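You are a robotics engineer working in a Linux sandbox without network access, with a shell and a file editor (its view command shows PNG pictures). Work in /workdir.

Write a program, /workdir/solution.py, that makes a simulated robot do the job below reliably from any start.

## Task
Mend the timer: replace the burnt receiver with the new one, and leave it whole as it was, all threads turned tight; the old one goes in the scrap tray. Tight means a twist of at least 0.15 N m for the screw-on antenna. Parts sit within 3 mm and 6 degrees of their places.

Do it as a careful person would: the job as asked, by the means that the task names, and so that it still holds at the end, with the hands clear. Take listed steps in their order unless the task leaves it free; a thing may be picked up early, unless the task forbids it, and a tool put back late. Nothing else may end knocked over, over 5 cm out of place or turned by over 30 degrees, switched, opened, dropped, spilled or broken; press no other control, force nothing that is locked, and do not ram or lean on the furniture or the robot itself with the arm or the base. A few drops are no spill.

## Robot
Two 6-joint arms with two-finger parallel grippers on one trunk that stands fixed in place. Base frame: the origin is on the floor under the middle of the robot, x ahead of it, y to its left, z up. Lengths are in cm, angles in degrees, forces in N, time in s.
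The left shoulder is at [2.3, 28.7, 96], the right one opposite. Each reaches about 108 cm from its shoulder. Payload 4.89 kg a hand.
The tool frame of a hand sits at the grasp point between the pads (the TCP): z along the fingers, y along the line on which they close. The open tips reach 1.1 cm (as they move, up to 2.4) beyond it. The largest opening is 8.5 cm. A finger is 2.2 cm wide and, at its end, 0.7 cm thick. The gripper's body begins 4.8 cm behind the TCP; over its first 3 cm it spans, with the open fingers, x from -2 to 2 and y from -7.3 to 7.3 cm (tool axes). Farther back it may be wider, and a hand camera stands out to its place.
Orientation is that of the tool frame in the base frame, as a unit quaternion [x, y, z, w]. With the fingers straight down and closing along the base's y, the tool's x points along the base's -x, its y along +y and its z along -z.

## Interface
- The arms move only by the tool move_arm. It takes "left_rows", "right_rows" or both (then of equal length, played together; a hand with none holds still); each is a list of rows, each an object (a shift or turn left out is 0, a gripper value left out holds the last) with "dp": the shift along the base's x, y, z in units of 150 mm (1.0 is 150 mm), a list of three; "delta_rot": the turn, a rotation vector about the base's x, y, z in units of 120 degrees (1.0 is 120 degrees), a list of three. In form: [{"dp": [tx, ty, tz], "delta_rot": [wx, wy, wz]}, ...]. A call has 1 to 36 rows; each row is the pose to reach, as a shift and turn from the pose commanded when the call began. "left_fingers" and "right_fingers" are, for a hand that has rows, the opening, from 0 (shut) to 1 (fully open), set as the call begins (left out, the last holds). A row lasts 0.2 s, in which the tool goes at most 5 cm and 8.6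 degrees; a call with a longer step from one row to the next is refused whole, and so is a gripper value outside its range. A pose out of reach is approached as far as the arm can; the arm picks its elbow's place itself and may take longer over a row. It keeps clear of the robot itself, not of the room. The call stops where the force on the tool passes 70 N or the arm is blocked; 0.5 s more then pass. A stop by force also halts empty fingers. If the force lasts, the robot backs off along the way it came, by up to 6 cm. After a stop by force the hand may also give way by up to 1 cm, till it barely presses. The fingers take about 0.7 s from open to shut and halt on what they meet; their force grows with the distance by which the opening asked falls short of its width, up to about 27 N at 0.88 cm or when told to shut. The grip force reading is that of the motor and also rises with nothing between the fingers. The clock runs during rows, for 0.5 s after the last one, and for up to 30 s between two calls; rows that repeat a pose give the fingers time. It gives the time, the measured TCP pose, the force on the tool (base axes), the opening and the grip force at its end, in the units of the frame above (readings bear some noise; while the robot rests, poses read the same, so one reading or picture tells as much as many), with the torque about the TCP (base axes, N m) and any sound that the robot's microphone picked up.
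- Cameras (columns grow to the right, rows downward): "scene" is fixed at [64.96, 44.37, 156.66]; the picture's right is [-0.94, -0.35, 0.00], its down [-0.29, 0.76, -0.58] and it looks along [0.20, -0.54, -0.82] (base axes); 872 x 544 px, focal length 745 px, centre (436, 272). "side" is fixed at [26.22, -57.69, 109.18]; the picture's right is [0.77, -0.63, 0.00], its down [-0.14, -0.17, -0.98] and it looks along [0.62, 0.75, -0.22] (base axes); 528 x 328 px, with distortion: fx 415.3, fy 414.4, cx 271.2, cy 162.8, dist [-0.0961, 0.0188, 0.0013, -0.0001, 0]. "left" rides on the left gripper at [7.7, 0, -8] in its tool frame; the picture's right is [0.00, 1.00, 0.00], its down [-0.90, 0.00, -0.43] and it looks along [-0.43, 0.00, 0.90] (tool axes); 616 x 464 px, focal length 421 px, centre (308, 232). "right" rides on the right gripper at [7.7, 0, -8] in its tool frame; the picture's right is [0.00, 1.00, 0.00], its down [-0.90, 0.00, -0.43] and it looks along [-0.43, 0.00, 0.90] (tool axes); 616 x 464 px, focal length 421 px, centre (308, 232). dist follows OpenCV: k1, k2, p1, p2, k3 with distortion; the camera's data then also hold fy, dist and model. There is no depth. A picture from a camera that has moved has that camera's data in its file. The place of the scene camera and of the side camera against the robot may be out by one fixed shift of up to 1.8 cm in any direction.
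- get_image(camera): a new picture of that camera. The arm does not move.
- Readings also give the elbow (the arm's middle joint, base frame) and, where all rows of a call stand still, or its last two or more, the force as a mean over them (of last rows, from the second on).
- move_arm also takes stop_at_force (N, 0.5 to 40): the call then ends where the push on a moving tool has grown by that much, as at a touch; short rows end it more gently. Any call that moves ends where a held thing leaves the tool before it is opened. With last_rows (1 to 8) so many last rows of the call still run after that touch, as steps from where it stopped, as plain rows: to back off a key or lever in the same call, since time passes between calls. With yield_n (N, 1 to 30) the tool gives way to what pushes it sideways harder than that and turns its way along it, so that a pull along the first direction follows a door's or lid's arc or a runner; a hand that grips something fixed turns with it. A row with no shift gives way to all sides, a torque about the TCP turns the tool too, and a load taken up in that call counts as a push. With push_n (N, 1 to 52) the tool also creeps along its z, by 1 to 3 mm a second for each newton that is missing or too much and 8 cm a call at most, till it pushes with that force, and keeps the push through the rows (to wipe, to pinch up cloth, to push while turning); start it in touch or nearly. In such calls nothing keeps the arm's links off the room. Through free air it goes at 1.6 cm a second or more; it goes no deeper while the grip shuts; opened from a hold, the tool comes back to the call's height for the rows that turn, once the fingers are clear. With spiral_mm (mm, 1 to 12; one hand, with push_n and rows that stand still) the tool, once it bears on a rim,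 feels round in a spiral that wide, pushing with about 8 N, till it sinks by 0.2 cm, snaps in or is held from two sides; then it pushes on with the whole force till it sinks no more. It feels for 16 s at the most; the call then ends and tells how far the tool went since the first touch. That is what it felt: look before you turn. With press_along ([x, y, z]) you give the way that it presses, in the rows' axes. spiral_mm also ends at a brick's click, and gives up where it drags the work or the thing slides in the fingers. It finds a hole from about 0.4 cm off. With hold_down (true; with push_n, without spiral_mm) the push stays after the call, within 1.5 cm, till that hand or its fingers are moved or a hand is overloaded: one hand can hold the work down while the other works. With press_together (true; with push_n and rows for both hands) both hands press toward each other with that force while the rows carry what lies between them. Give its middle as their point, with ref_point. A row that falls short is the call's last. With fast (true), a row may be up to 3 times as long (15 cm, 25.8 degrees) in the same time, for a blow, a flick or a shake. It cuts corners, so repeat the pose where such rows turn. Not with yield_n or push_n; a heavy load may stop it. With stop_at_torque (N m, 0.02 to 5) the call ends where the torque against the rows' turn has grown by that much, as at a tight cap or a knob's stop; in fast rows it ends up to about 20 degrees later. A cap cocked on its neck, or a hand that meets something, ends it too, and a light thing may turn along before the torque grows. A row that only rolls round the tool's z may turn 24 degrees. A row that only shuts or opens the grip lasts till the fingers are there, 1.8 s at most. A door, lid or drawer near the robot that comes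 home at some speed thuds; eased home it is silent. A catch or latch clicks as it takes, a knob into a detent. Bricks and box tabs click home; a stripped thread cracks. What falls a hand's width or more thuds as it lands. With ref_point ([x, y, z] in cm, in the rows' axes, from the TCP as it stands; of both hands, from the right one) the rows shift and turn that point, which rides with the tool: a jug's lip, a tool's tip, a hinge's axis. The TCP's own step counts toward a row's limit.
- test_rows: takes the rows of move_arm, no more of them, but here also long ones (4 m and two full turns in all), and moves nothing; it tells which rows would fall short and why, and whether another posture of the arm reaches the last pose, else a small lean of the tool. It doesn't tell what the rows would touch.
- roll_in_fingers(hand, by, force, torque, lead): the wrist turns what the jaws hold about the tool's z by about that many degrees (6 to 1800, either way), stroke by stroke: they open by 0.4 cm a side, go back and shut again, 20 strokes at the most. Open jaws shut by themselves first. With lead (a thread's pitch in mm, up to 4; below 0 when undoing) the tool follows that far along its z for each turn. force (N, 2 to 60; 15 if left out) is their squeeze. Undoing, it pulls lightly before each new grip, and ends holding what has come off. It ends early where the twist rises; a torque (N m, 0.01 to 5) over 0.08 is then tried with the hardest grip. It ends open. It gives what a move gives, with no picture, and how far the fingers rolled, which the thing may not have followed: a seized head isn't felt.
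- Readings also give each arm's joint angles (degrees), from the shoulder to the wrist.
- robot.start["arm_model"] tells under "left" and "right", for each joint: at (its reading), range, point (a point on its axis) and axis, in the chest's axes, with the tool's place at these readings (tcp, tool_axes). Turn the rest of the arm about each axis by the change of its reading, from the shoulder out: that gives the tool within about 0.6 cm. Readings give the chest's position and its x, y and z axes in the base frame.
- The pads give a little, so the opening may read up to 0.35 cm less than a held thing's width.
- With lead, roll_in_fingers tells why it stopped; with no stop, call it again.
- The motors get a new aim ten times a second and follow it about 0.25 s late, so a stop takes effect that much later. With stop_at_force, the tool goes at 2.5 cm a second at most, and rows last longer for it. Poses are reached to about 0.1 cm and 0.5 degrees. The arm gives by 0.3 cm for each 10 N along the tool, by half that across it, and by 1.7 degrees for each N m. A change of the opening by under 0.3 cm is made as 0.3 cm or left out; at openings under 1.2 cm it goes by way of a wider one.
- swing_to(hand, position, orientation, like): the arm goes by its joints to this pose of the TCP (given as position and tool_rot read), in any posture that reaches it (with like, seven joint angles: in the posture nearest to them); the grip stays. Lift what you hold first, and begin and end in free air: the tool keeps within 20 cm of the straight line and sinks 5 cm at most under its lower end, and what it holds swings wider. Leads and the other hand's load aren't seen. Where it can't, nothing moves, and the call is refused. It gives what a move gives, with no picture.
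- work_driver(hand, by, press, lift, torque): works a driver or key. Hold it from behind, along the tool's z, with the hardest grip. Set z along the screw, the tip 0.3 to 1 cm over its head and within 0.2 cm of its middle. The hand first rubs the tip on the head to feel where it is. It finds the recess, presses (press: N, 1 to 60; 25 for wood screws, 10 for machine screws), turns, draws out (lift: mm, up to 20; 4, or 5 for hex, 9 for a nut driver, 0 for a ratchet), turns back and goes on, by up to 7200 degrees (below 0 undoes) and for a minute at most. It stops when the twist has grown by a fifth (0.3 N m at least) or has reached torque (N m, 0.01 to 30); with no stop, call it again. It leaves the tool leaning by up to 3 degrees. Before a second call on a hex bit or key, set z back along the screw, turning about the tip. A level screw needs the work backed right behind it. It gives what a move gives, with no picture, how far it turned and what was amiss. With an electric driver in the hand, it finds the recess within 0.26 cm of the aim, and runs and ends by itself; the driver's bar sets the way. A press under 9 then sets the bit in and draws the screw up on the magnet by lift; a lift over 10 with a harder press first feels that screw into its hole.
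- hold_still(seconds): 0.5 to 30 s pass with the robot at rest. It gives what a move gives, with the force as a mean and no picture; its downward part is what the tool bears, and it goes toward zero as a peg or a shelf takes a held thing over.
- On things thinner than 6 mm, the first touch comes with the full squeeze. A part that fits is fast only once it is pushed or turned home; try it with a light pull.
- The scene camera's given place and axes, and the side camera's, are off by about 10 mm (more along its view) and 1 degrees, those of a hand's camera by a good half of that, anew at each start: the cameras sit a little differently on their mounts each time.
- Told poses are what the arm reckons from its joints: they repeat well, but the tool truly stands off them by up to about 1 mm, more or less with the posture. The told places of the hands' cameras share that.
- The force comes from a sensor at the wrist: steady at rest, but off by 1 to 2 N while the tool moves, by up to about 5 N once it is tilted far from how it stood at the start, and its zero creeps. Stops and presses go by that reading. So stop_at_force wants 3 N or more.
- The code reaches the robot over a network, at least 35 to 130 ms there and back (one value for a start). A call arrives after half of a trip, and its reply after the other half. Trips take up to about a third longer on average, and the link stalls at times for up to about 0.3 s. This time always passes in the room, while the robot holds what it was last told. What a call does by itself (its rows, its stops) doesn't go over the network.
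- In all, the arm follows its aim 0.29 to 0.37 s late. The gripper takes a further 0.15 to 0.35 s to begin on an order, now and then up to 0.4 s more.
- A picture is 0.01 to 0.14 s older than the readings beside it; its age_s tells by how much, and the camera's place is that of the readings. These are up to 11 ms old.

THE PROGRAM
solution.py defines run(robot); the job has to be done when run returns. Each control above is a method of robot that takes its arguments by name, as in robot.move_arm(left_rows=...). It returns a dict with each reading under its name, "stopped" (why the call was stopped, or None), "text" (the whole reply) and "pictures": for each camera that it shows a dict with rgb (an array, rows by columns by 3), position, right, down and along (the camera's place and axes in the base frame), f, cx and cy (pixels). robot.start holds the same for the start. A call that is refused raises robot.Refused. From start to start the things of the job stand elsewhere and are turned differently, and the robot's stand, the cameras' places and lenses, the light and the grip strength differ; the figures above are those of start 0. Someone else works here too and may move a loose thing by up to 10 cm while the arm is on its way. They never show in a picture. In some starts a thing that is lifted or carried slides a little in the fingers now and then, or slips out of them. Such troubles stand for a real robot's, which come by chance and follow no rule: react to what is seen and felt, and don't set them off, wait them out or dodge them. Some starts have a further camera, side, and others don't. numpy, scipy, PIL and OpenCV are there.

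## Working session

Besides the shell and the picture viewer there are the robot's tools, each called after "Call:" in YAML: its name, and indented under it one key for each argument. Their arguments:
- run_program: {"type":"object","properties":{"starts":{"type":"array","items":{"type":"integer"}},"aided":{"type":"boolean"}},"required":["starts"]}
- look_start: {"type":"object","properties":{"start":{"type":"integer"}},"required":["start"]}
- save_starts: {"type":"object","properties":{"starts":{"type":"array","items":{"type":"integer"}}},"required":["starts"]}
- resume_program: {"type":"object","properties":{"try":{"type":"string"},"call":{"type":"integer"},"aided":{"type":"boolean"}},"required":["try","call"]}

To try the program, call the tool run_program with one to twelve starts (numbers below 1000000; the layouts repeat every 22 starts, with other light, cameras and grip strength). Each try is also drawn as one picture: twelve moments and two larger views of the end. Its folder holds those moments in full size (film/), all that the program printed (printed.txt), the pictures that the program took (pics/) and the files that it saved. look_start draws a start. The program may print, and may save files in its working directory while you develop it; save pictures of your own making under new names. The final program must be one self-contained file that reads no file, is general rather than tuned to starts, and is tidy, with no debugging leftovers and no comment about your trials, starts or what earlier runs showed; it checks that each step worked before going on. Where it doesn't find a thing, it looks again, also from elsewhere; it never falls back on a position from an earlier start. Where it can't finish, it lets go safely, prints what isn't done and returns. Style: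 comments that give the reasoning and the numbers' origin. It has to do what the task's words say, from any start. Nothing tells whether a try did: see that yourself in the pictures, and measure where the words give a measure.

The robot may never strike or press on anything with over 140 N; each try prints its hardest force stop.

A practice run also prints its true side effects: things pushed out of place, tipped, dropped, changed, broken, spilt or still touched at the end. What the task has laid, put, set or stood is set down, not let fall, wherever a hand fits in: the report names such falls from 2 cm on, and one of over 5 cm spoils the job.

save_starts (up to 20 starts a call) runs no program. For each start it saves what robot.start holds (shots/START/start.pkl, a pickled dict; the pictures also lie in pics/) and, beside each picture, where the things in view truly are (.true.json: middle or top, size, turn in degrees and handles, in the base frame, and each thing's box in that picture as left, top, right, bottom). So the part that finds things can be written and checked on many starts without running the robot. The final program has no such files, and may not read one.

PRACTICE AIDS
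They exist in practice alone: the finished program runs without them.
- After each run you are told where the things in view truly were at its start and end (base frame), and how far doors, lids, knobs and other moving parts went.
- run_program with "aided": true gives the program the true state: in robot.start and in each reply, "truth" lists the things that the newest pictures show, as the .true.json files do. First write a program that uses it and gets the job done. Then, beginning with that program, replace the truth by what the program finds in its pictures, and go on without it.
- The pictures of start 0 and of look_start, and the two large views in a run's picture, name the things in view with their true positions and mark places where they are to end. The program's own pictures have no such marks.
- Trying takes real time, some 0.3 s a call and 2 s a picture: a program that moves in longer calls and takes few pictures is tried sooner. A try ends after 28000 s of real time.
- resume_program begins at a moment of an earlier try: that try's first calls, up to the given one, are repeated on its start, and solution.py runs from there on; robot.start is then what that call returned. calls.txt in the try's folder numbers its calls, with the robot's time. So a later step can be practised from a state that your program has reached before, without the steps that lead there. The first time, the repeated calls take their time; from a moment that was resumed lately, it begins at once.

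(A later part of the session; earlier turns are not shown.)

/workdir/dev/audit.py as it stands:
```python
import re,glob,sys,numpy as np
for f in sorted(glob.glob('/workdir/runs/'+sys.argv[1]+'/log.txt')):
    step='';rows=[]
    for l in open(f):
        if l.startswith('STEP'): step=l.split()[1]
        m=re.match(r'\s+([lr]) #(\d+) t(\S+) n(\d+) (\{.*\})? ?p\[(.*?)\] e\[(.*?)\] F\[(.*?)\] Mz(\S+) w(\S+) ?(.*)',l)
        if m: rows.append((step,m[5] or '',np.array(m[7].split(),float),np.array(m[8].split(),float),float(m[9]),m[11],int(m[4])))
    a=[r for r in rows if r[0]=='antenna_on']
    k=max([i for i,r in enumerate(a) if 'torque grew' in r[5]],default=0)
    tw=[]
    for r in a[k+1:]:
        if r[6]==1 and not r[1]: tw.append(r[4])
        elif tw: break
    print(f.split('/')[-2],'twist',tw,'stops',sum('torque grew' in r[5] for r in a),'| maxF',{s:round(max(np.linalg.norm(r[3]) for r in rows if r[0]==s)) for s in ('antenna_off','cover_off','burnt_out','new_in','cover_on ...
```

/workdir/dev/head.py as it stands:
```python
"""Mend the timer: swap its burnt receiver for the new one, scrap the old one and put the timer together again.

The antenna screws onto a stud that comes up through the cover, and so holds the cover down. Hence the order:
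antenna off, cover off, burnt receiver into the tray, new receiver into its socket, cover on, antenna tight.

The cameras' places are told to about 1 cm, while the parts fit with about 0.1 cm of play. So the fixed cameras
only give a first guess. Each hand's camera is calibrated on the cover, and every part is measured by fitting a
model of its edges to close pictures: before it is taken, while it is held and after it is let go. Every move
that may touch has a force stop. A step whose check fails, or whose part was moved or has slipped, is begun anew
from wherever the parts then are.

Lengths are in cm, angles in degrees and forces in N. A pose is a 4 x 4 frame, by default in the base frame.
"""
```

Call:
run_program:
  starts: [98,99,100,101,102,103,104,105,106,107,108,109]
  aided: true

```text
start 98: the program ran to its end; ended at 440 s after 228 calls; force stops 0; side effects: none; picture: runs/031_start98/film.png
truly, at the start (base frame, cm): timer cover middle [82.5, 0.0, 78.0], turned -90.0 degrees; receiver middle [70.0, 20.0, 76.7], turned -110.0 degrees; screw-on antenna middle [82.5, 0.0, 82.6], turned -90.0 degrees; scrap tray top [82.2, -14.7, 74.4], turned 12.0 degrees; card holder middle [70.0, 20.0, 74.7], turned -110.0 degrees; knurled nut middle [72.0, 42.7, 74.6], turned -90.0 degrees; knurled nut middle [72.0, 48.3, 74.6], turned -90.0 degrees; contact board middle [80.5, 45.5, 74.8], turned -96.0 degrees; cell spacer middle [91.0, 45.5, 74.6], turned -86.0 degrees; scrap tray middle [82.2, -14.7, 75.2], turned 12.0 degrees
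truly, at the end (base frame, cm): timer cover middle [82.6, -0.1, 78.0], turned -90.0 degrees; receiver middle [82.4, -2.6, 78.2], turned -90.0 degrees; screw-on antenna middle [82.5, 0.0, 82.6], turned -13.0 degrees; burnt receiver middle [82.6, -14.7, 74.8], turned -64.0 degrees; scrap tray top [82.2, -14.7, 74.4], turned 12.0 degrees
[] ['The timer is mended.']

start 99: the program ran to its end; ended at 418 s after 226 calls; force stops 0; side effects: none; picture: runs/031_start99/film.png
truly, at the start (base frame, cm): timer cover middle [87.5, -5.0, 78.0], turned -90.0 degrees; receiver middle [78.0, 0.9, 76.7], turned -101.0 degrees; screw-on antenna middle [87.5, -5.0, 82.6], turned -90.0 degrees; scrap tray top [87.0, -24.0, 74.4], turned -90.0 degrees; knurled nut middle [77.0, 37.7, 74.6], turned -90.0 degrees; knurled nut middle [77.0, 43.3, 74.6], turned -90.0 degrees; card holder middle [78.0, 0.9, 74.7], turned -101.0 degrees; scrap tray middle [87.0, -24.0, 75.2], turned -90.0 degrees; contact board middle [85.5, 40.5, 74.8], turned -96.0 degrees
truly, at the end (base frame, cm): timer cover middle [87.5, -5.0, 78.0], turned -90.0 degrees; receiver middle [87.5, 0.8, 78.1], turned -90.0 degrees; receiver middle [87.5, -2.4, 78.1], turned -90.0 degrees; receiver middle [87.5, -7.6, 78.1], turned -90.0 degrees; receiver middle [87.5, -10.8, 78.1], turned -90.0 degrees; screw-on antenna middle [87.5, -5.0, 82.6], turned -93.0 degrees; burnt receiver middle [87.0, -25.8, 74.8], turned -92.0 degrees; scrap tray top [87.0, -24.0, 74.4], turned -90.0 degrees
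[] ['The timer is mended.']

start 100: the program ran to its end; ended at 448 s after 225 calls; force stops 0; side effects: none; picture: runs/031_start100/film.png
truly, at the start (base frame, cm): timer cover middle [77.5, 10.0, 78.0], turned -90.0 degrees; receiver middle [68.1, 22.4, 76.7], turned -80.0 degrees; screw-on antenna middle [77.5, 10.0, 82.6], turned -90.0 degrees; scrap tray top [78.8, -5.6, 74.4], turned -172.0 degrees; card holder middle [68.1, 22.4, 74.7], turned -80.0 degrees; knurled nut middle [67.0, 52.7, 74.6], turned -90.0 degrees; knurled nut middle [67.0, 58.3, 74.6], turned -90.0 degrees; contact board middle [75.5, 55.5, 74.8], turned -96.0 degrees
truly, at the end (base frame, cm): timer cover middle [77.5, 9.9, 78.0], turned -90.0 degrees; receiver middle [77.5, 7.4, 78.1], turned -90.0 degrees; screw-on antenna middle [77.5, 10.0, 82.6], turned -16.0 degrees; burnt receiver middle [77.8, -5.3, 74.8], turned -73.0 degrees; scrap tray top [78.8, -5.6, 74.4], turned -172.0 degrees; knurled nut middle [67.0, 52.7, 74.6], turned -90.0 degrees; knurled nut middle [67.0, 58.3, 74.6], turned -90.0 degrees
[] ['The timer is mended.']

start 101: the program ran to its end; ended at 470 s after 237 calls; force stops 0; side effects: none; picture: runs/031_start101/film.png
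truly, at the start (base frame, cm): timer cover middle [87.5, -5.0, 78.0], turned -90.0 degrees; receiver middle [81.7, 11.6, 76.7], turned -74.0 degrees; screw-on antenna middle [87.5, -5.0, 82.6], turned -90.0 degrees; scrap tray top [87.0, -24.0, 74.4], turned -90.0 degrees; knurled nut middle [77.0, 37.7, 74.6], turned -90.0 degrees; card holder middle [81.7, 11.6, 74.7], turned -74.0 degrees; knurled nut middle [77.0, 43.3, 74.6], turned -90.0 degrees; scrap tray middle [87.0, -24.0, 75.2], turned -90.0 degrees
truly, at the end (base frame, cm): timer cover middle [87.5, -5.0, 78.0], turned -90.0 degrees; receiver middle [87.5, 0.8, 78.1], turned -90.0 degrees; receiver middle [87.5, -2.4, 78.1], turned -90.0 degrees; receiver middle [87.5, -7.6, 78.1], turned -90.0 degrees; receiver middle [87.5, -10.8, 78.1], turned -90.0 degrees; screw-on antenna middle [87.5, -5.0, 82.6], turned -40.0 degrees; burnt receiver middle [87.0, -23.3, 74.8], turned -88.0 degrees; scrap tray top [87.0, -24.0, 74.4], turned -90.0 degrees
['track Astray the cover is not where it was share 0.04'] ['The timer is mended.']

start 102: the program ran to its end; ended at 401 s after 214 calls; force stops 0; side effects: none; picture: runs/031_start102/film.png
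truly, at the start (base frame, cm): timer cover middle [69.0, -47.7, 78.0], turned -135.0 degrees; receiver middle [73.4, -32.3, 76.7], turned -129.0 degrees; screw-on antenna middle [69.0, -47.7, 82.6], turned -135.0 degrees; scrap tray top [59.6, -42.3, 74.4], turned 92.0 degrees; lap timer leaflet middle [78.2, -61.7, 87.3], turned -129.0 degrees; scrap tray middle [59.6, -42.3, 75.2], turned 92.0 degrees
truly, at the end (base frame, cm): timer cover middle [68.9, -47.8, 78.0], turned -135.0 degrees; receiver middle [67.1, -49.5, 78.1], turned -135.0 degrees; screw-on antenna middle [69.0, -47.7, 82.6], turned -104.0 degrees; burnt receiver middle [60.3, -41.2, 74.8], turned -115.0 degrees; scrap tray top [59.6, -42.3, 74.4], turned 92.0 degrees; scrap tray middle [59.6, -42.3, 75.2], turned 92.0 degrees
[] ['The timer is mended.']

start 103: the program ran to its end; ended at 382 s after 215 calls; force stops 0; side effects: none; picture: runs/031_start103/film.png
truly, at the start (base frame, cm): timer cover middle [87.5, 15.0, 78.0], turned -90.0 degrees; receiver middle [77.6, 27.8, 76.7], turned -96.0 degrees; screw-on antenna middle [87.5, 15.0, 82.6], turned -90.0 degrees; scrap tray top [78.7, 16.3, 74.4], turned -94.0 degrees; knurled nut middle [77.0, 57.7, 74.6], turned -90.0 degrees; knurled nut middle [77.0, 63.3, 74.6], turned -90.0 degrees; card holder middle [77.6, 27.8, 74.7], turned -96.0 degrees; contact board middle [85.5, 60.5, 74.8], turned -96.0 degrees; scrap tray middle [78.7, 16.3, 75.2], turned -94.0 degrees; cell spacer middle [96.0, 60.5, 74.6], turned -86.0 degrees
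truly, at the end (base frame, cm): timer cover middle [87.5, 15.0, 78.0], turned -90.0 degrees; receiver middle [87.5, 12.4, 78.1], turned -90.0 degrees; screw-on antenna middle [87.5, 15.0, 82.6], turned -21.0 degrees; burnt receiver middle [78.8, 17.6, 74.8], turned -92.0 degrees; scrap tray top [78.7, 16.3, 74.4], turned -94.0 degrees
[] ['The timer is mended.']

start 104: the program ran to its end; ended at 421 s after 224 calls; force stops 0; side effects: none; picture: runs/031_start104/film.png
truly, at the start (base frame, cm): timer cover middle [77.5, 10.0, 78.0], turned -90.0 degrees; receiver middle [70.0, 21.1, 76.7], turned -89.0 degrees; screw-on antenna middle [77.5, 10.0, 82.6], turned -90.0 degrees; scrap tray top [77.0, -9.0, 74.4], turned -90.0 degrees; scrap tray middle [77.0, -9.0, 75.2], turned -90.0 degrees; card holder middle [70.0, 21.1, 74.7], turned -89.0 degrees
truly, at the end (base frame, cm): timer cover middle [77.5, 10.0, 78.0], turned -90.0 degrees; receiver middle [77.5, 7.4, 78.1], turned -90.0 degrees; screw-on antenna middle [77.5, 10.0, 82.6], turned -15.0 degrees; burnt receiver middle [76.0, -10.7, 74.8], turned -121.0 degrees; scrap tray top [77.0, -9.0, 74.4], turned -90.0 degrees
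[] ['The timer is mended.']

start 105: the program ran to its end; ended at 417 s after 224 calls; force stops 0; side effects: none; picture: runs/031_start105/film.png
truly, at the start (base frame, cm): timer cover middle [82.5, 5.0, 78.0], turned -90.0 degrees; receiver middle [92.5, 25.6, 76.7], turned -99.0 degrees; screw-on antenna middle [82.5, 5.0, 82.6], turned -90.0 degrees; scrap tray top [82.0, -14.0, 74.4], turned -90.0 degrees; knurled nut middle [72.0, 47.7, 74.6], turned -90.0 degrees; knurled nut middle [72.0, 53.3, 74.6], turned -90.0 degrees; contact board middle [80.5, 50.5, 74.8], turned -96.0 degrees
truly, at the end (base frame, cm): timer cover middle [82.5, 5.0, 78.0], turned -90.0 degrees; receiver middle [82.5, 2.4, 78.1], turned -90.0 degrees; screw-on antenna middle [82.5, 5.0, 82.6], turned -16.0 degrees; burnt receiver middle [82.6, -13.3, 74.8], turned -116.0 degrees; scrap tray top [82.0, -14.0, 74.4], turned -90.0 degrees
[] ['The timer is mended.']

start 106: the program ran to its end; ended at 470 s after 233 calls; force stops 0; side effects: none; picture: runs/031_start106/film.png
truly, at the start (base frame, cm): timer cover middle [87.5, 0.0, 78.0], turned -90.0 degrees; receiver middle [81.1, 20.1, 76.7], turned -56.0 degrees; screw-on antenna middle [87.5, 0.0, 82.6], turned -90.0 degrees; scrap tray top [77.7, 2.1, 74.4], turned -67.0 degrees; card holder middle [81.1, 20.1, 74.7], turned -56.0 degrees; scrap tray middle [77.7, 2.1, 75.2], turned -67.0 degrees
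truly, at the end (base frame, cm): timer cover middle [87.4, 0.0, 78.0], turned -90.0 degrees; receiver middle [87.5, -2.6, 78.1], turned -91.0 degrees; screw-on antenna middle [87.5, 0.0, 82.6], turned -21.0 degrees; burnt receiver middle [77.9, 1.6, 74.8], turned -69.0 degrees; scrap tray top [77.7, 2.1, 74.4], turned -67.0 degrees
[] ['The timer is mended.']

start 107: the program ran to its end; ended at 422 s after 224 calls; force stops 0; side effects: none; picture: runs/031_start107/film.png
truly, at the start (base frame, cm): timer cover middle [82.5, 10.0, 78.0], turned -90.0 degrees; receiver middle [83.9, 30.6, 76.7], turned -82.0 degrees; screw-on antenna middle [82.5, 10.0, 82.6], turned -90.0 degrees; scrap tray top [82.0, -9.0, 74.4], turned -90.0 degrees
truly, at the end (base frame, cm): timer cover middle [82.5, 10.0, 78.0], turned -90.0 degrees; receiver middle [82.5, 7.4, 78.1], turned -90.0 degrees; screw-on antenna middle [82.5, 10.0, 82.6], turned -16.0 degrees; burnt receiver middle [81.3, -10.1, 74.8], turned -122.0 degrees; scrap tray top [82.0, -9.0, 74.4], turned -90.0 degrees
[] ['The timer is mended.']

start 108: the program ran to its end; ended at 421 s after 228 calls; force stops 0; side effects: none; picture: runs/031_start108/film.png
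truly, at the start (base frame, cm): timer cover middle [77.5, 15.0, 78.0], turned -90.0 degrees; receiver middle [82.0, 35.9, 76.7], turned -92.0 degrees; screw-on antenna middle [77.5, 15.0, 82.6], turned -90.0 degrees; scrap tray top [77.0, -4.0, 74.4], turned -90.0 degrees; scrap tray middle [77.0, -4.0, 75.2], turned -90.0 degrees; knurled nut middle [67.0, 57.7, 74.6], turned -90.0 degrees
truly, at the end (base frame, cm): timer cover middle [77.5, 15.0, 78.0], turned -90.0 degrees; receiver middle [77.5, 12.4, 78.1], turned -90.0 degrees; screw-on antenna middle [77.5, 15.0, 82.6], turned -27.0 degrees; burnt receiver middle [76.3, -5.1, 74.8], turned -122.0 degrees; scrap tray top [77.0, -4.0, 74.4], turned -90.0 degrees
[] ['The timer is mended.']

start 109: the program ran to its end; ended at 435 s after 225 calls; force stops 0; side effects: none; picture: runs/031_start109/film.png
truly, at the start (base frame, cm): timer cover middle [87.5, 5.0, 78.0], turned -90.0 degrees; receiver middle [77.6, 16.1, 76.7], turned -85.0 degrees; screw-on antenna middle [87.5, 5.0, 82.6], turned -90.0 degrees; scrap tray top [87.0, -14.0, 74.4], turned -90.0 degrees; card holder middle [77.6, 16.1, 74.7], turned -85.0 degrees; knurled nut middle [77.0, 47.7, 74.6], turned -90.0 degrees; knurled nut middle [77.0, 53.3, 74.6], turned -90.0 degrees
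truly, at the end (base frame, cm): timer cover middle [87.5, 4.9, 78.0], turned -90.0 degrees; receiver middle [87.5, 2.4, 78.1], turned -90.0 degrees; screw-on antenna middle [87.5, 5.0, 82.6], turned -18.0 degrees; burnt receiver middle [87.6, -13.1, 74.8], turned -115.0 degrees; scrap tray top [87.0, -14.0, 74.4], turned -90.0 degrees
[] ['The timer is mended.']
```

```bash
cd /workdir/runs; awk '/STEP new_in/{f=1} /STEP cover_on/{f=0} f' 031_start98/log.txt | tail -24 | cut -c1-250;  awk '/STEP cover_on/{f=1} /STEP antenna_on/{f=0} f' 031_start98/log.txt | cut -c1-220; python3 ../dev/audit.py '031_*'; grep -c 'snap$\|snap' 03[01]_*/log.txt | head -0; for f in 03[01]_*/log.txt; do awk '/STEP new_in/{f=1} /STEP cover_on/{f=0} f' $f | grep push_n | grep -qv 'snap' && echo "no snap $f"; done
```

```text
   take left hold [0.27 0.   2.53] grip [ 34.  -0. 177.] 1.45 share 0.00 0.0s
    l #129 t239.3 n4 {'top_at_force': 30} p[69.36 20.28 80.83] e[-0.07 -0.02  0.02] F[ 0.  -0.6  1.9] Mz0.01 w0.8  
    l #130 t243.2 n16  p[81.71 -2.71 89.29] e[-0.1  -0.07  0.03] F[-0.3  0.1  1.2] Mz-0.01 w0.8  
   pic 30
   measure_hold hold [ 0.25 -0.01  2.49] new receiver at [82.41 -2.71 86.89] yaw 180.0 tilt 0.3 ERR [ 0.01 -0.01  0.09] dyaw -0.0 truetilt 0 share 0.94 0.1s
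   measure_board [82.46 -0.03 74.09] -0.04 share 0.93 0.0s
    l #132 t246.8 n8 {'top_at_force': 5} p[81.77 -2.62 83.19] e[-0.1  -0.07  0.03] F[-0.2 -1.2  2.6] Mz0.06 w0.8  
   pic 31
   measure_hold hold [ 0.25 -0.02  2.49] new receiver at [82.48 -2.64 80.79] yaw 179.9 tilt 0.4 ERR [-0.02 -0.04  0.09] dyaw -0.1 truetilt 0 share 0.91 0.1s
   measure_board [82.47 -0.05 74.09] -0.12 share 0.84 0.0s
    l #134 t248.5 n3 {'top_at_force': 5} p[81.81 -2.57 81.67] e[-0.07 -0.01  0.  ] F[ 0.4 -0.2  1.5] Mz0.0 w0.8  
   pic 32
   measure_hold hold [ 0.24 -0.02  2.47] new receiver at [82.49 -2.59 79.28] yaw 179.9 tilt 0.4 ERR [-0.01  0.01  0.08] dyaw -0.1 truetilt 0 share 0.83 0.1s
   measure_board [82.46 -0.02 74.08] -0.23 share 0.70 0.0s
    l #136 t249.8 n2 {'top_at_force': 5} p[81.81 -2.59 81.55] e[-0.01 -0.01  0.04] F[-0.1 -0.7  2.2] Mz0.02 w0.8  
    l #137 t258.1 n3 {'push_n': 26, 'spiral_mm': 3, 'press_along': ''} p[81.55 -2.56 80.66] e[-0.27  0.02 -0.85] F[-0.3 -0.5  9.9] Mz0.0 w0.8 stopped in row 3 (left hand): it sank and bears again, or is held from two sides; the commanded pose is now 
    l #138 t259.4 n1 {'left_fingers': 0.17} p[81.56 -2.58 80.53] e[ 0.01 -0.02 -0.13] F[ 0.3 -1.   2.7] Mz0.05 w1.47  
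    l #139 t261.1 n5  p[79.37 -2.49 85.38] e[ 0.07 -0.01 -0.08] F[ 0.3 -0.5  1.5] Mz-0.01 w1.47  
    l #140 t263.1 n6 {'left_fingers': 1.0} p[84.31  1.17 87.45] e[ 0.06 -0.05 -0.1 ] F[-0.6 -0.7  0.5] Mz0.02 w8.5  
   pic 33
    l #142 t264.9 n5 {'left_fingers': 1.0} p[81.1   0.48 87.6 ] e[ 0.08 -0.05 -0.07] F[ 0.  -0.8  1.3] Mz0.0 w8.5  
   pic 34
   measure_board [82.53 -0.05 74.1 ] -0.13 share 0.85 0.0s
   new_in RESULT new receiver at [82.45 -2.67 78.1 ] yaw -180.0 tilt 1.4 ERR [ 0.05 -0.07 -0.1 ] dyaw 0.0 truetilt 2 share 0.97 1.1s
STEP cover_on [] snap 6 call 143
    l #144 t269.1 n16  p[36.01 41.87 99.32] e[ 0.   -0.12 -0.12] F[-0.4 -0.8  1.1] Mz0.01 w8.5  
    r #145 t273.8 n20 {'ight_fingers': 0.94} p[71.52  0.08 85.17] e[0.01 0.05 0.  ] F[ 0.8 -0.2  0.8] Mz-0.01 w8.05  
   pic 35
   track cover at [71.54  0.05 76.72] yaw 0.0 tilt 0.0 ERR [0.04 0.05 0.12] dyaw 0.0 truetilt 0 share 1.00 0.0s
    r #147 t277.6 n10 {'top_at_force': 5} p[71.5   0.06 78.22] e[-0.04  0.06  0.01] F[0.4 0.3 0.5] Mz0.0 w8.05  
   pic 36
   track cover at [71.53  0.05 76.76] yaw -0.2 tilt 0.0 ERR [0.03 0.05 0.16] dyaw -0.2 truetilt 0 share 0.82 0.0s
    r #149 t279.9 n1 {'ight_fingers': 0.0} p[71.5   0.06 78.22] e[-0.04  0.06  0.01] F[ 0.4 -0.4  0.7] Mz0.0 w5.6  
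   take right hold [ 0.01 -0.    1.46] grip [ 0.  0. 90.] 8.0 share 0.00 0.0s
    r #150 t283.4 n14 {'top_at_force': 15} p[71.5   0.04 84.99] e[-0.04  0.04 -0.02] F[ 0.3 -0.1 -0.3] Mz-0.03 w5.6  
    r #151 t285.7 n8  p[82.53  0.02 89.75] e[ 0.03  0.03 -0.07] F[0.7 0.1 0. ] Mz0.0 w5.6  
   pic 37
   measure_hold hold [-0.03 -0.    1.47] cover at [82.54  0.05 88.28] yaw 0.1 tilt 0.3 ERR [0.04 0.05 0.18] dyaw 0.1 truetilt 0 share 0.99 0.1s
    r #153 t288.3 n8 {'top_at_force': 5} p[82.44 -0.04 86.08] e[-0.02  0.04 -0.02] F[-0.1  0.3  0.6] Mz0.0 w5.6  
    r #154 t291.2 n10 {'top_at_force': 5} p[82.48 -0.02 81.05] e[-0.04  0.08 -0.  ] F[-0.3  0.2  0.1] Mz0.01 w5.6  
   pic 38
   measure_hold hold [-0.03 -0.01  1.49] cover at [82.48  0.01 79.56] yaw 0.0 tilt 0.4 ERR [-0.02  0.01  0.16] dyaw 0.0 truetilt 0 share 1.00 0.2s
    r #156 t292.5 n2 {'top_at_force': 5} p[82.58 -0.07 80.7 ] e[ 0.05  0.06 -0.06] F[0.2 0.4 0.1] Mz0.0 w5.6  
    r #157 t294.6 n7 {'top_at_force': 8} p[82.58 -0.05 79.62] e[0.05 0.08 0.56] F[0.1 0.3 1.5] Mz0.01 w5.6 stopped in row 7 (right hand): the force on the tool changed by as much as was asked; the commanded pose now l 
    r #158 t295.9 n1 {'ight_fingers': 0.94} p[82.57 -0.05 79.61] e[-0.01  0.   -0.01] F[-0.1  0.1  1.3] Mz0.01 w8.01  
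    r #159 t297.8 n6  p[82.6  -0.07 86.32] e[ 0.01 -0.01  0.  ] F[0.3 0.  0.5] Mz-0.02 w8.01  
    r #160 t301.3 n14 {'ight_fingers': 1.0} p[81.06  0.04 94.67] e[-0.05 -0.03 -0.05] F[ 0.5 -0.4  0.6] Mz0.0 w8.5  
   pic 39
   cover_on RESULT cover at [82.55 -0.08 78.08] yaw 0.1 tilt 0.4 ERR [-0.05  0.02  0.08] dyaw 0.1 truetilt 0 share 1.00 0.7s
031_start100 twist [0.14, 0.18, 0.2, 0.23, 0.32, 0.3] stops 1 | maxF dict_values([8, 1, 10, 2, 8]) press ['new_i']
031_start101 twist [0.14, 0.18, 0.12, 0.22, 0.28, 0.33] stops 1 | maxF dict_values([8, 1, 10, 1, 8]) press ['new_i']
031_start102 twist [0.14, 0.16, 0.19, 0.26, 0.31, 0.37] stops 1 | maxF dict_values([9, 1, 7, 2, 8]) press ['new_i']
031_start103 twist [0.12, 0.11, 0.21, 0.24, 0.24, 0.28, 0.29, 0.37] stops 1 | maxF dict_values([8, 2, 10, 2, 7]) press ['new_i']
031_start104 twist [0.18, 0.22, 0.26, 0.27, 0.33] stops 1 | maxF dict_values([9, 2, 9, 1, 8]) press ['new_i']
031_start105 twist [0.19, 0.16, 0.23, 0.28, 0.41] stops 1 | maxF dict_values([7, 1, 11, 2, 7]) press ['new_i']
031_start106 twist [0.11, 0.22, 0.24, 0.24, 0.26, 0.22, 0.33, 0.35] stops 1 | maxF dict_values([13, 2, 10, 1, 13]) press ['new_i']
031_start107 twist [0.15, 0.21, 0.3, 0.34] stops 1 | maxF dict_values([8, 1, 9, 2, 7]) press ['new_i']
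031_start108 twist [0.12, 0.12, 0.17, 0.18, 0.03, 0.26, 0.2, 0.29, 0.24, 0.48] stops 1 | maxF dict_values([8, 1, 9, 1, 8]) press ['new_i']
031_start109 twist [0.07, 0.06, 0.2, 0.27, 0.36] stops 1 | maxF dict_values([8, 1, 9, 2, 7]) press ['new_i']
031_start98 twist [0.15, 0.17, 0.16, 0.25, 0.23, 0.33, 0.36] stops 1 | maxF dict_values([7, 2, 10, 2, 6]) press ['new_i']
031_start99 twist [0.05, 0.18, 0.13, 0.28, 0.25, 0.32, 0.37] stops 1 | maxF dict_values([8, 1, 9, 3, 5]) press ['new_i']
```

```bash
cd /workdir/runs; for f in 03[01]_*/log.txt; do echo -n "${f:0:12} "; awk '/STEP new_in/{f=1} /STEP cover_on/{f=0} f' $f | grep -A1 'push_n\|RESULT' | grep 'push_n\|RESULT' | sed -e 's/.*press_along...... *//' -e 's/stopped in row 3 (.* hand): //' -e 's/; the commanded pose is now[a-z ]\{0,3\}//' -e 's/.*RESULT.*tilt \(.*ERR.*\) share.*/| tilt \1/' | tr '\n' ' ' | cut -c1-260; echo; done
```

```text
030_start61/ p[81.66  2.38 80.68] e[-0.07  0.   -1.  ] F[-0.6  0.5 10.1] Mz0.02 w0.81 it sank and bears again, or is held from two sides snap | tilt 0.4 ERR [ 0.07 -0.03  0.05] dyaw -0.1 truetilt 0 

030_start83/ p[81.86  2.35 80.58] e[ 0.05 -0.02 -0.91] F[-0.6  2.1 10. ] Mz-0.16 w0.82 it sank and bears again, or is held from two sides snap | tilt 1.2 ERR [ 0.07 -0.04  0.03] dyaw -0.3 truetilt 0 

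030_start84/ p[86.75 -2.56 80.53] e[-0.01  0.03 -1.  ] F[-0.7 -1.5  8.7] Mz0.03 w0.81 it sank and bears again, or is held from two sidessnap | tilt 0.3 ERR [ 0.05  0.   -0.09] dyaw 0.6 truetilt 0 

030_start88/ p[81.81 -2.59 80.61] e[ 0.03  0.05 -0.95] F[-1.5 -0.   8.9] Mz-0.08 w0.8 it sank and bears again, or is held from two sidessnap | tilt 0.7 ERR [ 0.04 -0.04  0.11] dyaw -0.2 truetilt 0 

030_start89/ p[76.78 -2.63 80.65] e[-0.1  -0.1  -1.01] F[-0.2 -0.2  7.8] Mz-0.04 w0.79 it sank and bears again, or is held from two sidessnap | tilt 0.9 ERR [ 0.05 -0.07  0.05] dyaw -0.3 truetilt 0 

030_start90/ p[86.86 -7.57 80.58] e[ 0.08  0.01 -0.86] F[-2.  -0.  10.7] Mz0.09 w0.8 it sank and bears again, or is held from two sides snap | tilt 0.3 ERR [0.05 0.04 0.02] dyaw 0.2 truetilt 0 

030_start91/ p[81.57  7.36 80.9 ] e[-0.09 -0.04 -0.91] F[-1.3 -0.2  8.2] Mz0.02 w0.8 it sank and bears again, or is held from two sides snap | tilt 0.9 ERR [-0.05 -0.07 -0.02] dyaw -0.2 truetilt 0 

030_start92/ p[86.78  2.47 80.61] e[ 0.01  0.07 -0.9 ] F[-0.8 -0.4  8.8] Mz0.0 w0.8 it sank and bears again, or is held from two sides snap | tilt 1.1 ERR [0.05 0.01 0.01] dyaw -0.1 truetilt 0 

030_start94/ p[81.75  2.41 80.59] e[-0.06 -0.01 -0.96] F[-0.9 -0.7  9.8] Mz0.03 w0.79 it sank and bears again, or is held from two sides snap | tilt 0.6 ERR [0.06 0.01 0.03] dyaw -0.3 truetilt 0 

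030_start95/ p[81.69  2.38 80.63] e[-0.14 -0.05 -0.76] F[-2.2  0.5  9.7] Mz-0.02 w0.82 it sank and bears again, or is held from two sides snap | tilt 0.3 ERR [ 0.03 -0.01  0.06] dyaw -0.2 truetilt 0 

030_start96/ p[86.74 -2.7  80.64] e[-0.01 -0.06 -0.99] F[-1.1 -0.9  9.9] Mz0.06 w0.8 it sank and bears again, or is held from two sides snap | tilt 0.8 ERR [-0.06 -0.12  0.14] dyaw 0.0 truetilt 0 

030_start97/ p[76.81  2.4  80.61] e[ 0.   -0.06 -0.95] F[-0.9  0.9  8. ] Mz-0.07 w0.8 it sank and bears again, or is held from two sides snap | tilt 0.9 ERR [ 0.06 -0.01  0.02] dyaw 0.2 truetilt 0 

031_start100 p[76.76  7.41 80.69] e[-0.07  0.06 -0.94] F[-1.   0.   9.7] Mz0.06 w0.8 it sank and bears again, or is held from two sides snap | tilt 0.5 ERR [ 0.07 -0.02  0.09] dyaw -0.1 truetilt 0 

031_start101 p[86.67 -7.52 80.73] e[-0.05  0.03 -0.99] F[-0.6 -0.8  9.5] Mz-0.04 w0.81 it sank and bears again, or is held from two sidessnap | tilt 0.7 ERR [-0.04  0.04  0.07] dyaw -0.3 truetilt 0 

031_start102 p[ 66.71 -48.97  80.64] e[ 0.04  0.1  -0.9 ] F[-0.2 -0.7  7.4] Mz-0.03 w0.8 it sank and bears again, or is held from two sidessnap | tilt 1.2 ERR [ 0.09 -0.1   0.05] dyaw -0.1 truetilt 1 

031_start103 p[86.78 12.34 80.58] e[-0.01 -0.03 -0.99] F[-2.   1.3  9.5] Mz0.0 w0.79 it sank and bears again, or is held from two sides snap | tilt 0.7 ERR [ 0.01 -0.06  0.02] dyaw 0.2 truetilt 0 

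031_start104 p[76.77  7.45 80.61] e[-0.1  -0.   -0.98] F[-0.4  0.3  8.8] Mz-0.02 w0.81 it sank and bears again, or is held from two sides snap | tilt 1.1 ERR [ 0.01  0.03 -0.  ] dyaw -0.4 truetilt 0 

031_start105 p[81.69  2.31 80.63] e[-0.1   0.03 -0.95] F[-0.7  0.3 10.7] Mz0.03 w0.8 it sank and bears again, or is held from two sides snap | tilt 0.2 ERR [ 0.02 -0.06  0.12] dyaw -0.3 truetilt 0 

031_start106 p[86.77 -2.56 80.65] e[-0.07  0.07 -0.87] F[-1.2 -0.9  9.6] Mz-0.08 w0.8 it sank and bears again, or is held from two sidessnap | tilt 0.5 ERR [0.04 0.03 0.04] dyaw 0.9 truetilt 1 

031_start107 p[81.67  7.36 80.61] e[-0.04 -0.03 -0.98] F[-0.7 -0.2  9.3] Mz0.05 w0.81 it sank and bears again, or is held from two sides snap | tilt 0.2 ERR [ 0.03 -0.03  0.07] dyaw -0.5 truetilt 0 

031_start108 p[76.8  12.42 80.54] e[ 0.01  0.04 -1.01] F[-0.7  0.6  9.3] Mz-0.03 w0.82 it sank and bears again, or is held from two sides snap | tilt 0.9 ERR [0.02 0.03 0.01] dyaw -0.1 truetilt 0 

031_start109 p[86.85  2.4  80.58] e[ 0.06  0.08 -1.02] F[-0.4  0.8  8.9] Mz-0.01 w0.79 it sank and bears again, or is held from two sides snap | tilt 0.1 ERR [0.05 0.02 0.08] dyaw 0.2 truetilt 0 

031_start98/ p[81.55 -2.56 80.66] e[-0.27  0.02 -0.85] F[-0.3 -0.5  9.9] Mz0.0 w0.8 it sank and bears again, or is held from two sides snap | tilt 1.4 ERR [ 0.05 -0.07 -0.1 ] dyaw 0.0 truetilt 2 

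031_start99/ p[86.72 -7.7  80.7 ] e[-0.01 -0.04 -0.98] F[-1.3  0.4  9. ] Mz0.07 w0.81 it sank and bears again, or is held from two sides snap | tilt 0.6 ERR [-0.03 -0.11  0.14] dyaw -0.1 truetilt 0 
```

```bash
cd /workdir/dev; cat build.sh; ./build.sh final; wc -l ../solution.py; awk 'length>120' ../solution.py | head; grep -n "truth\|pickle\|open(" ../solution.py | head
```

```text
#!/bin/bash
cd /workdir/dev
if [ "$1" = final ]; then cat head.py core.py vis.py parts.py job.py > ../solution.py; else cat head.py core.py vis.py parts.py job.py $@ log.py > ../solution.py; fi
python3 -c "import ast;ast.parse(open('/workdir/solution.py').read())" && wc -l ../solution.py
1831 ../solution.py
1831 ../solution.py
```

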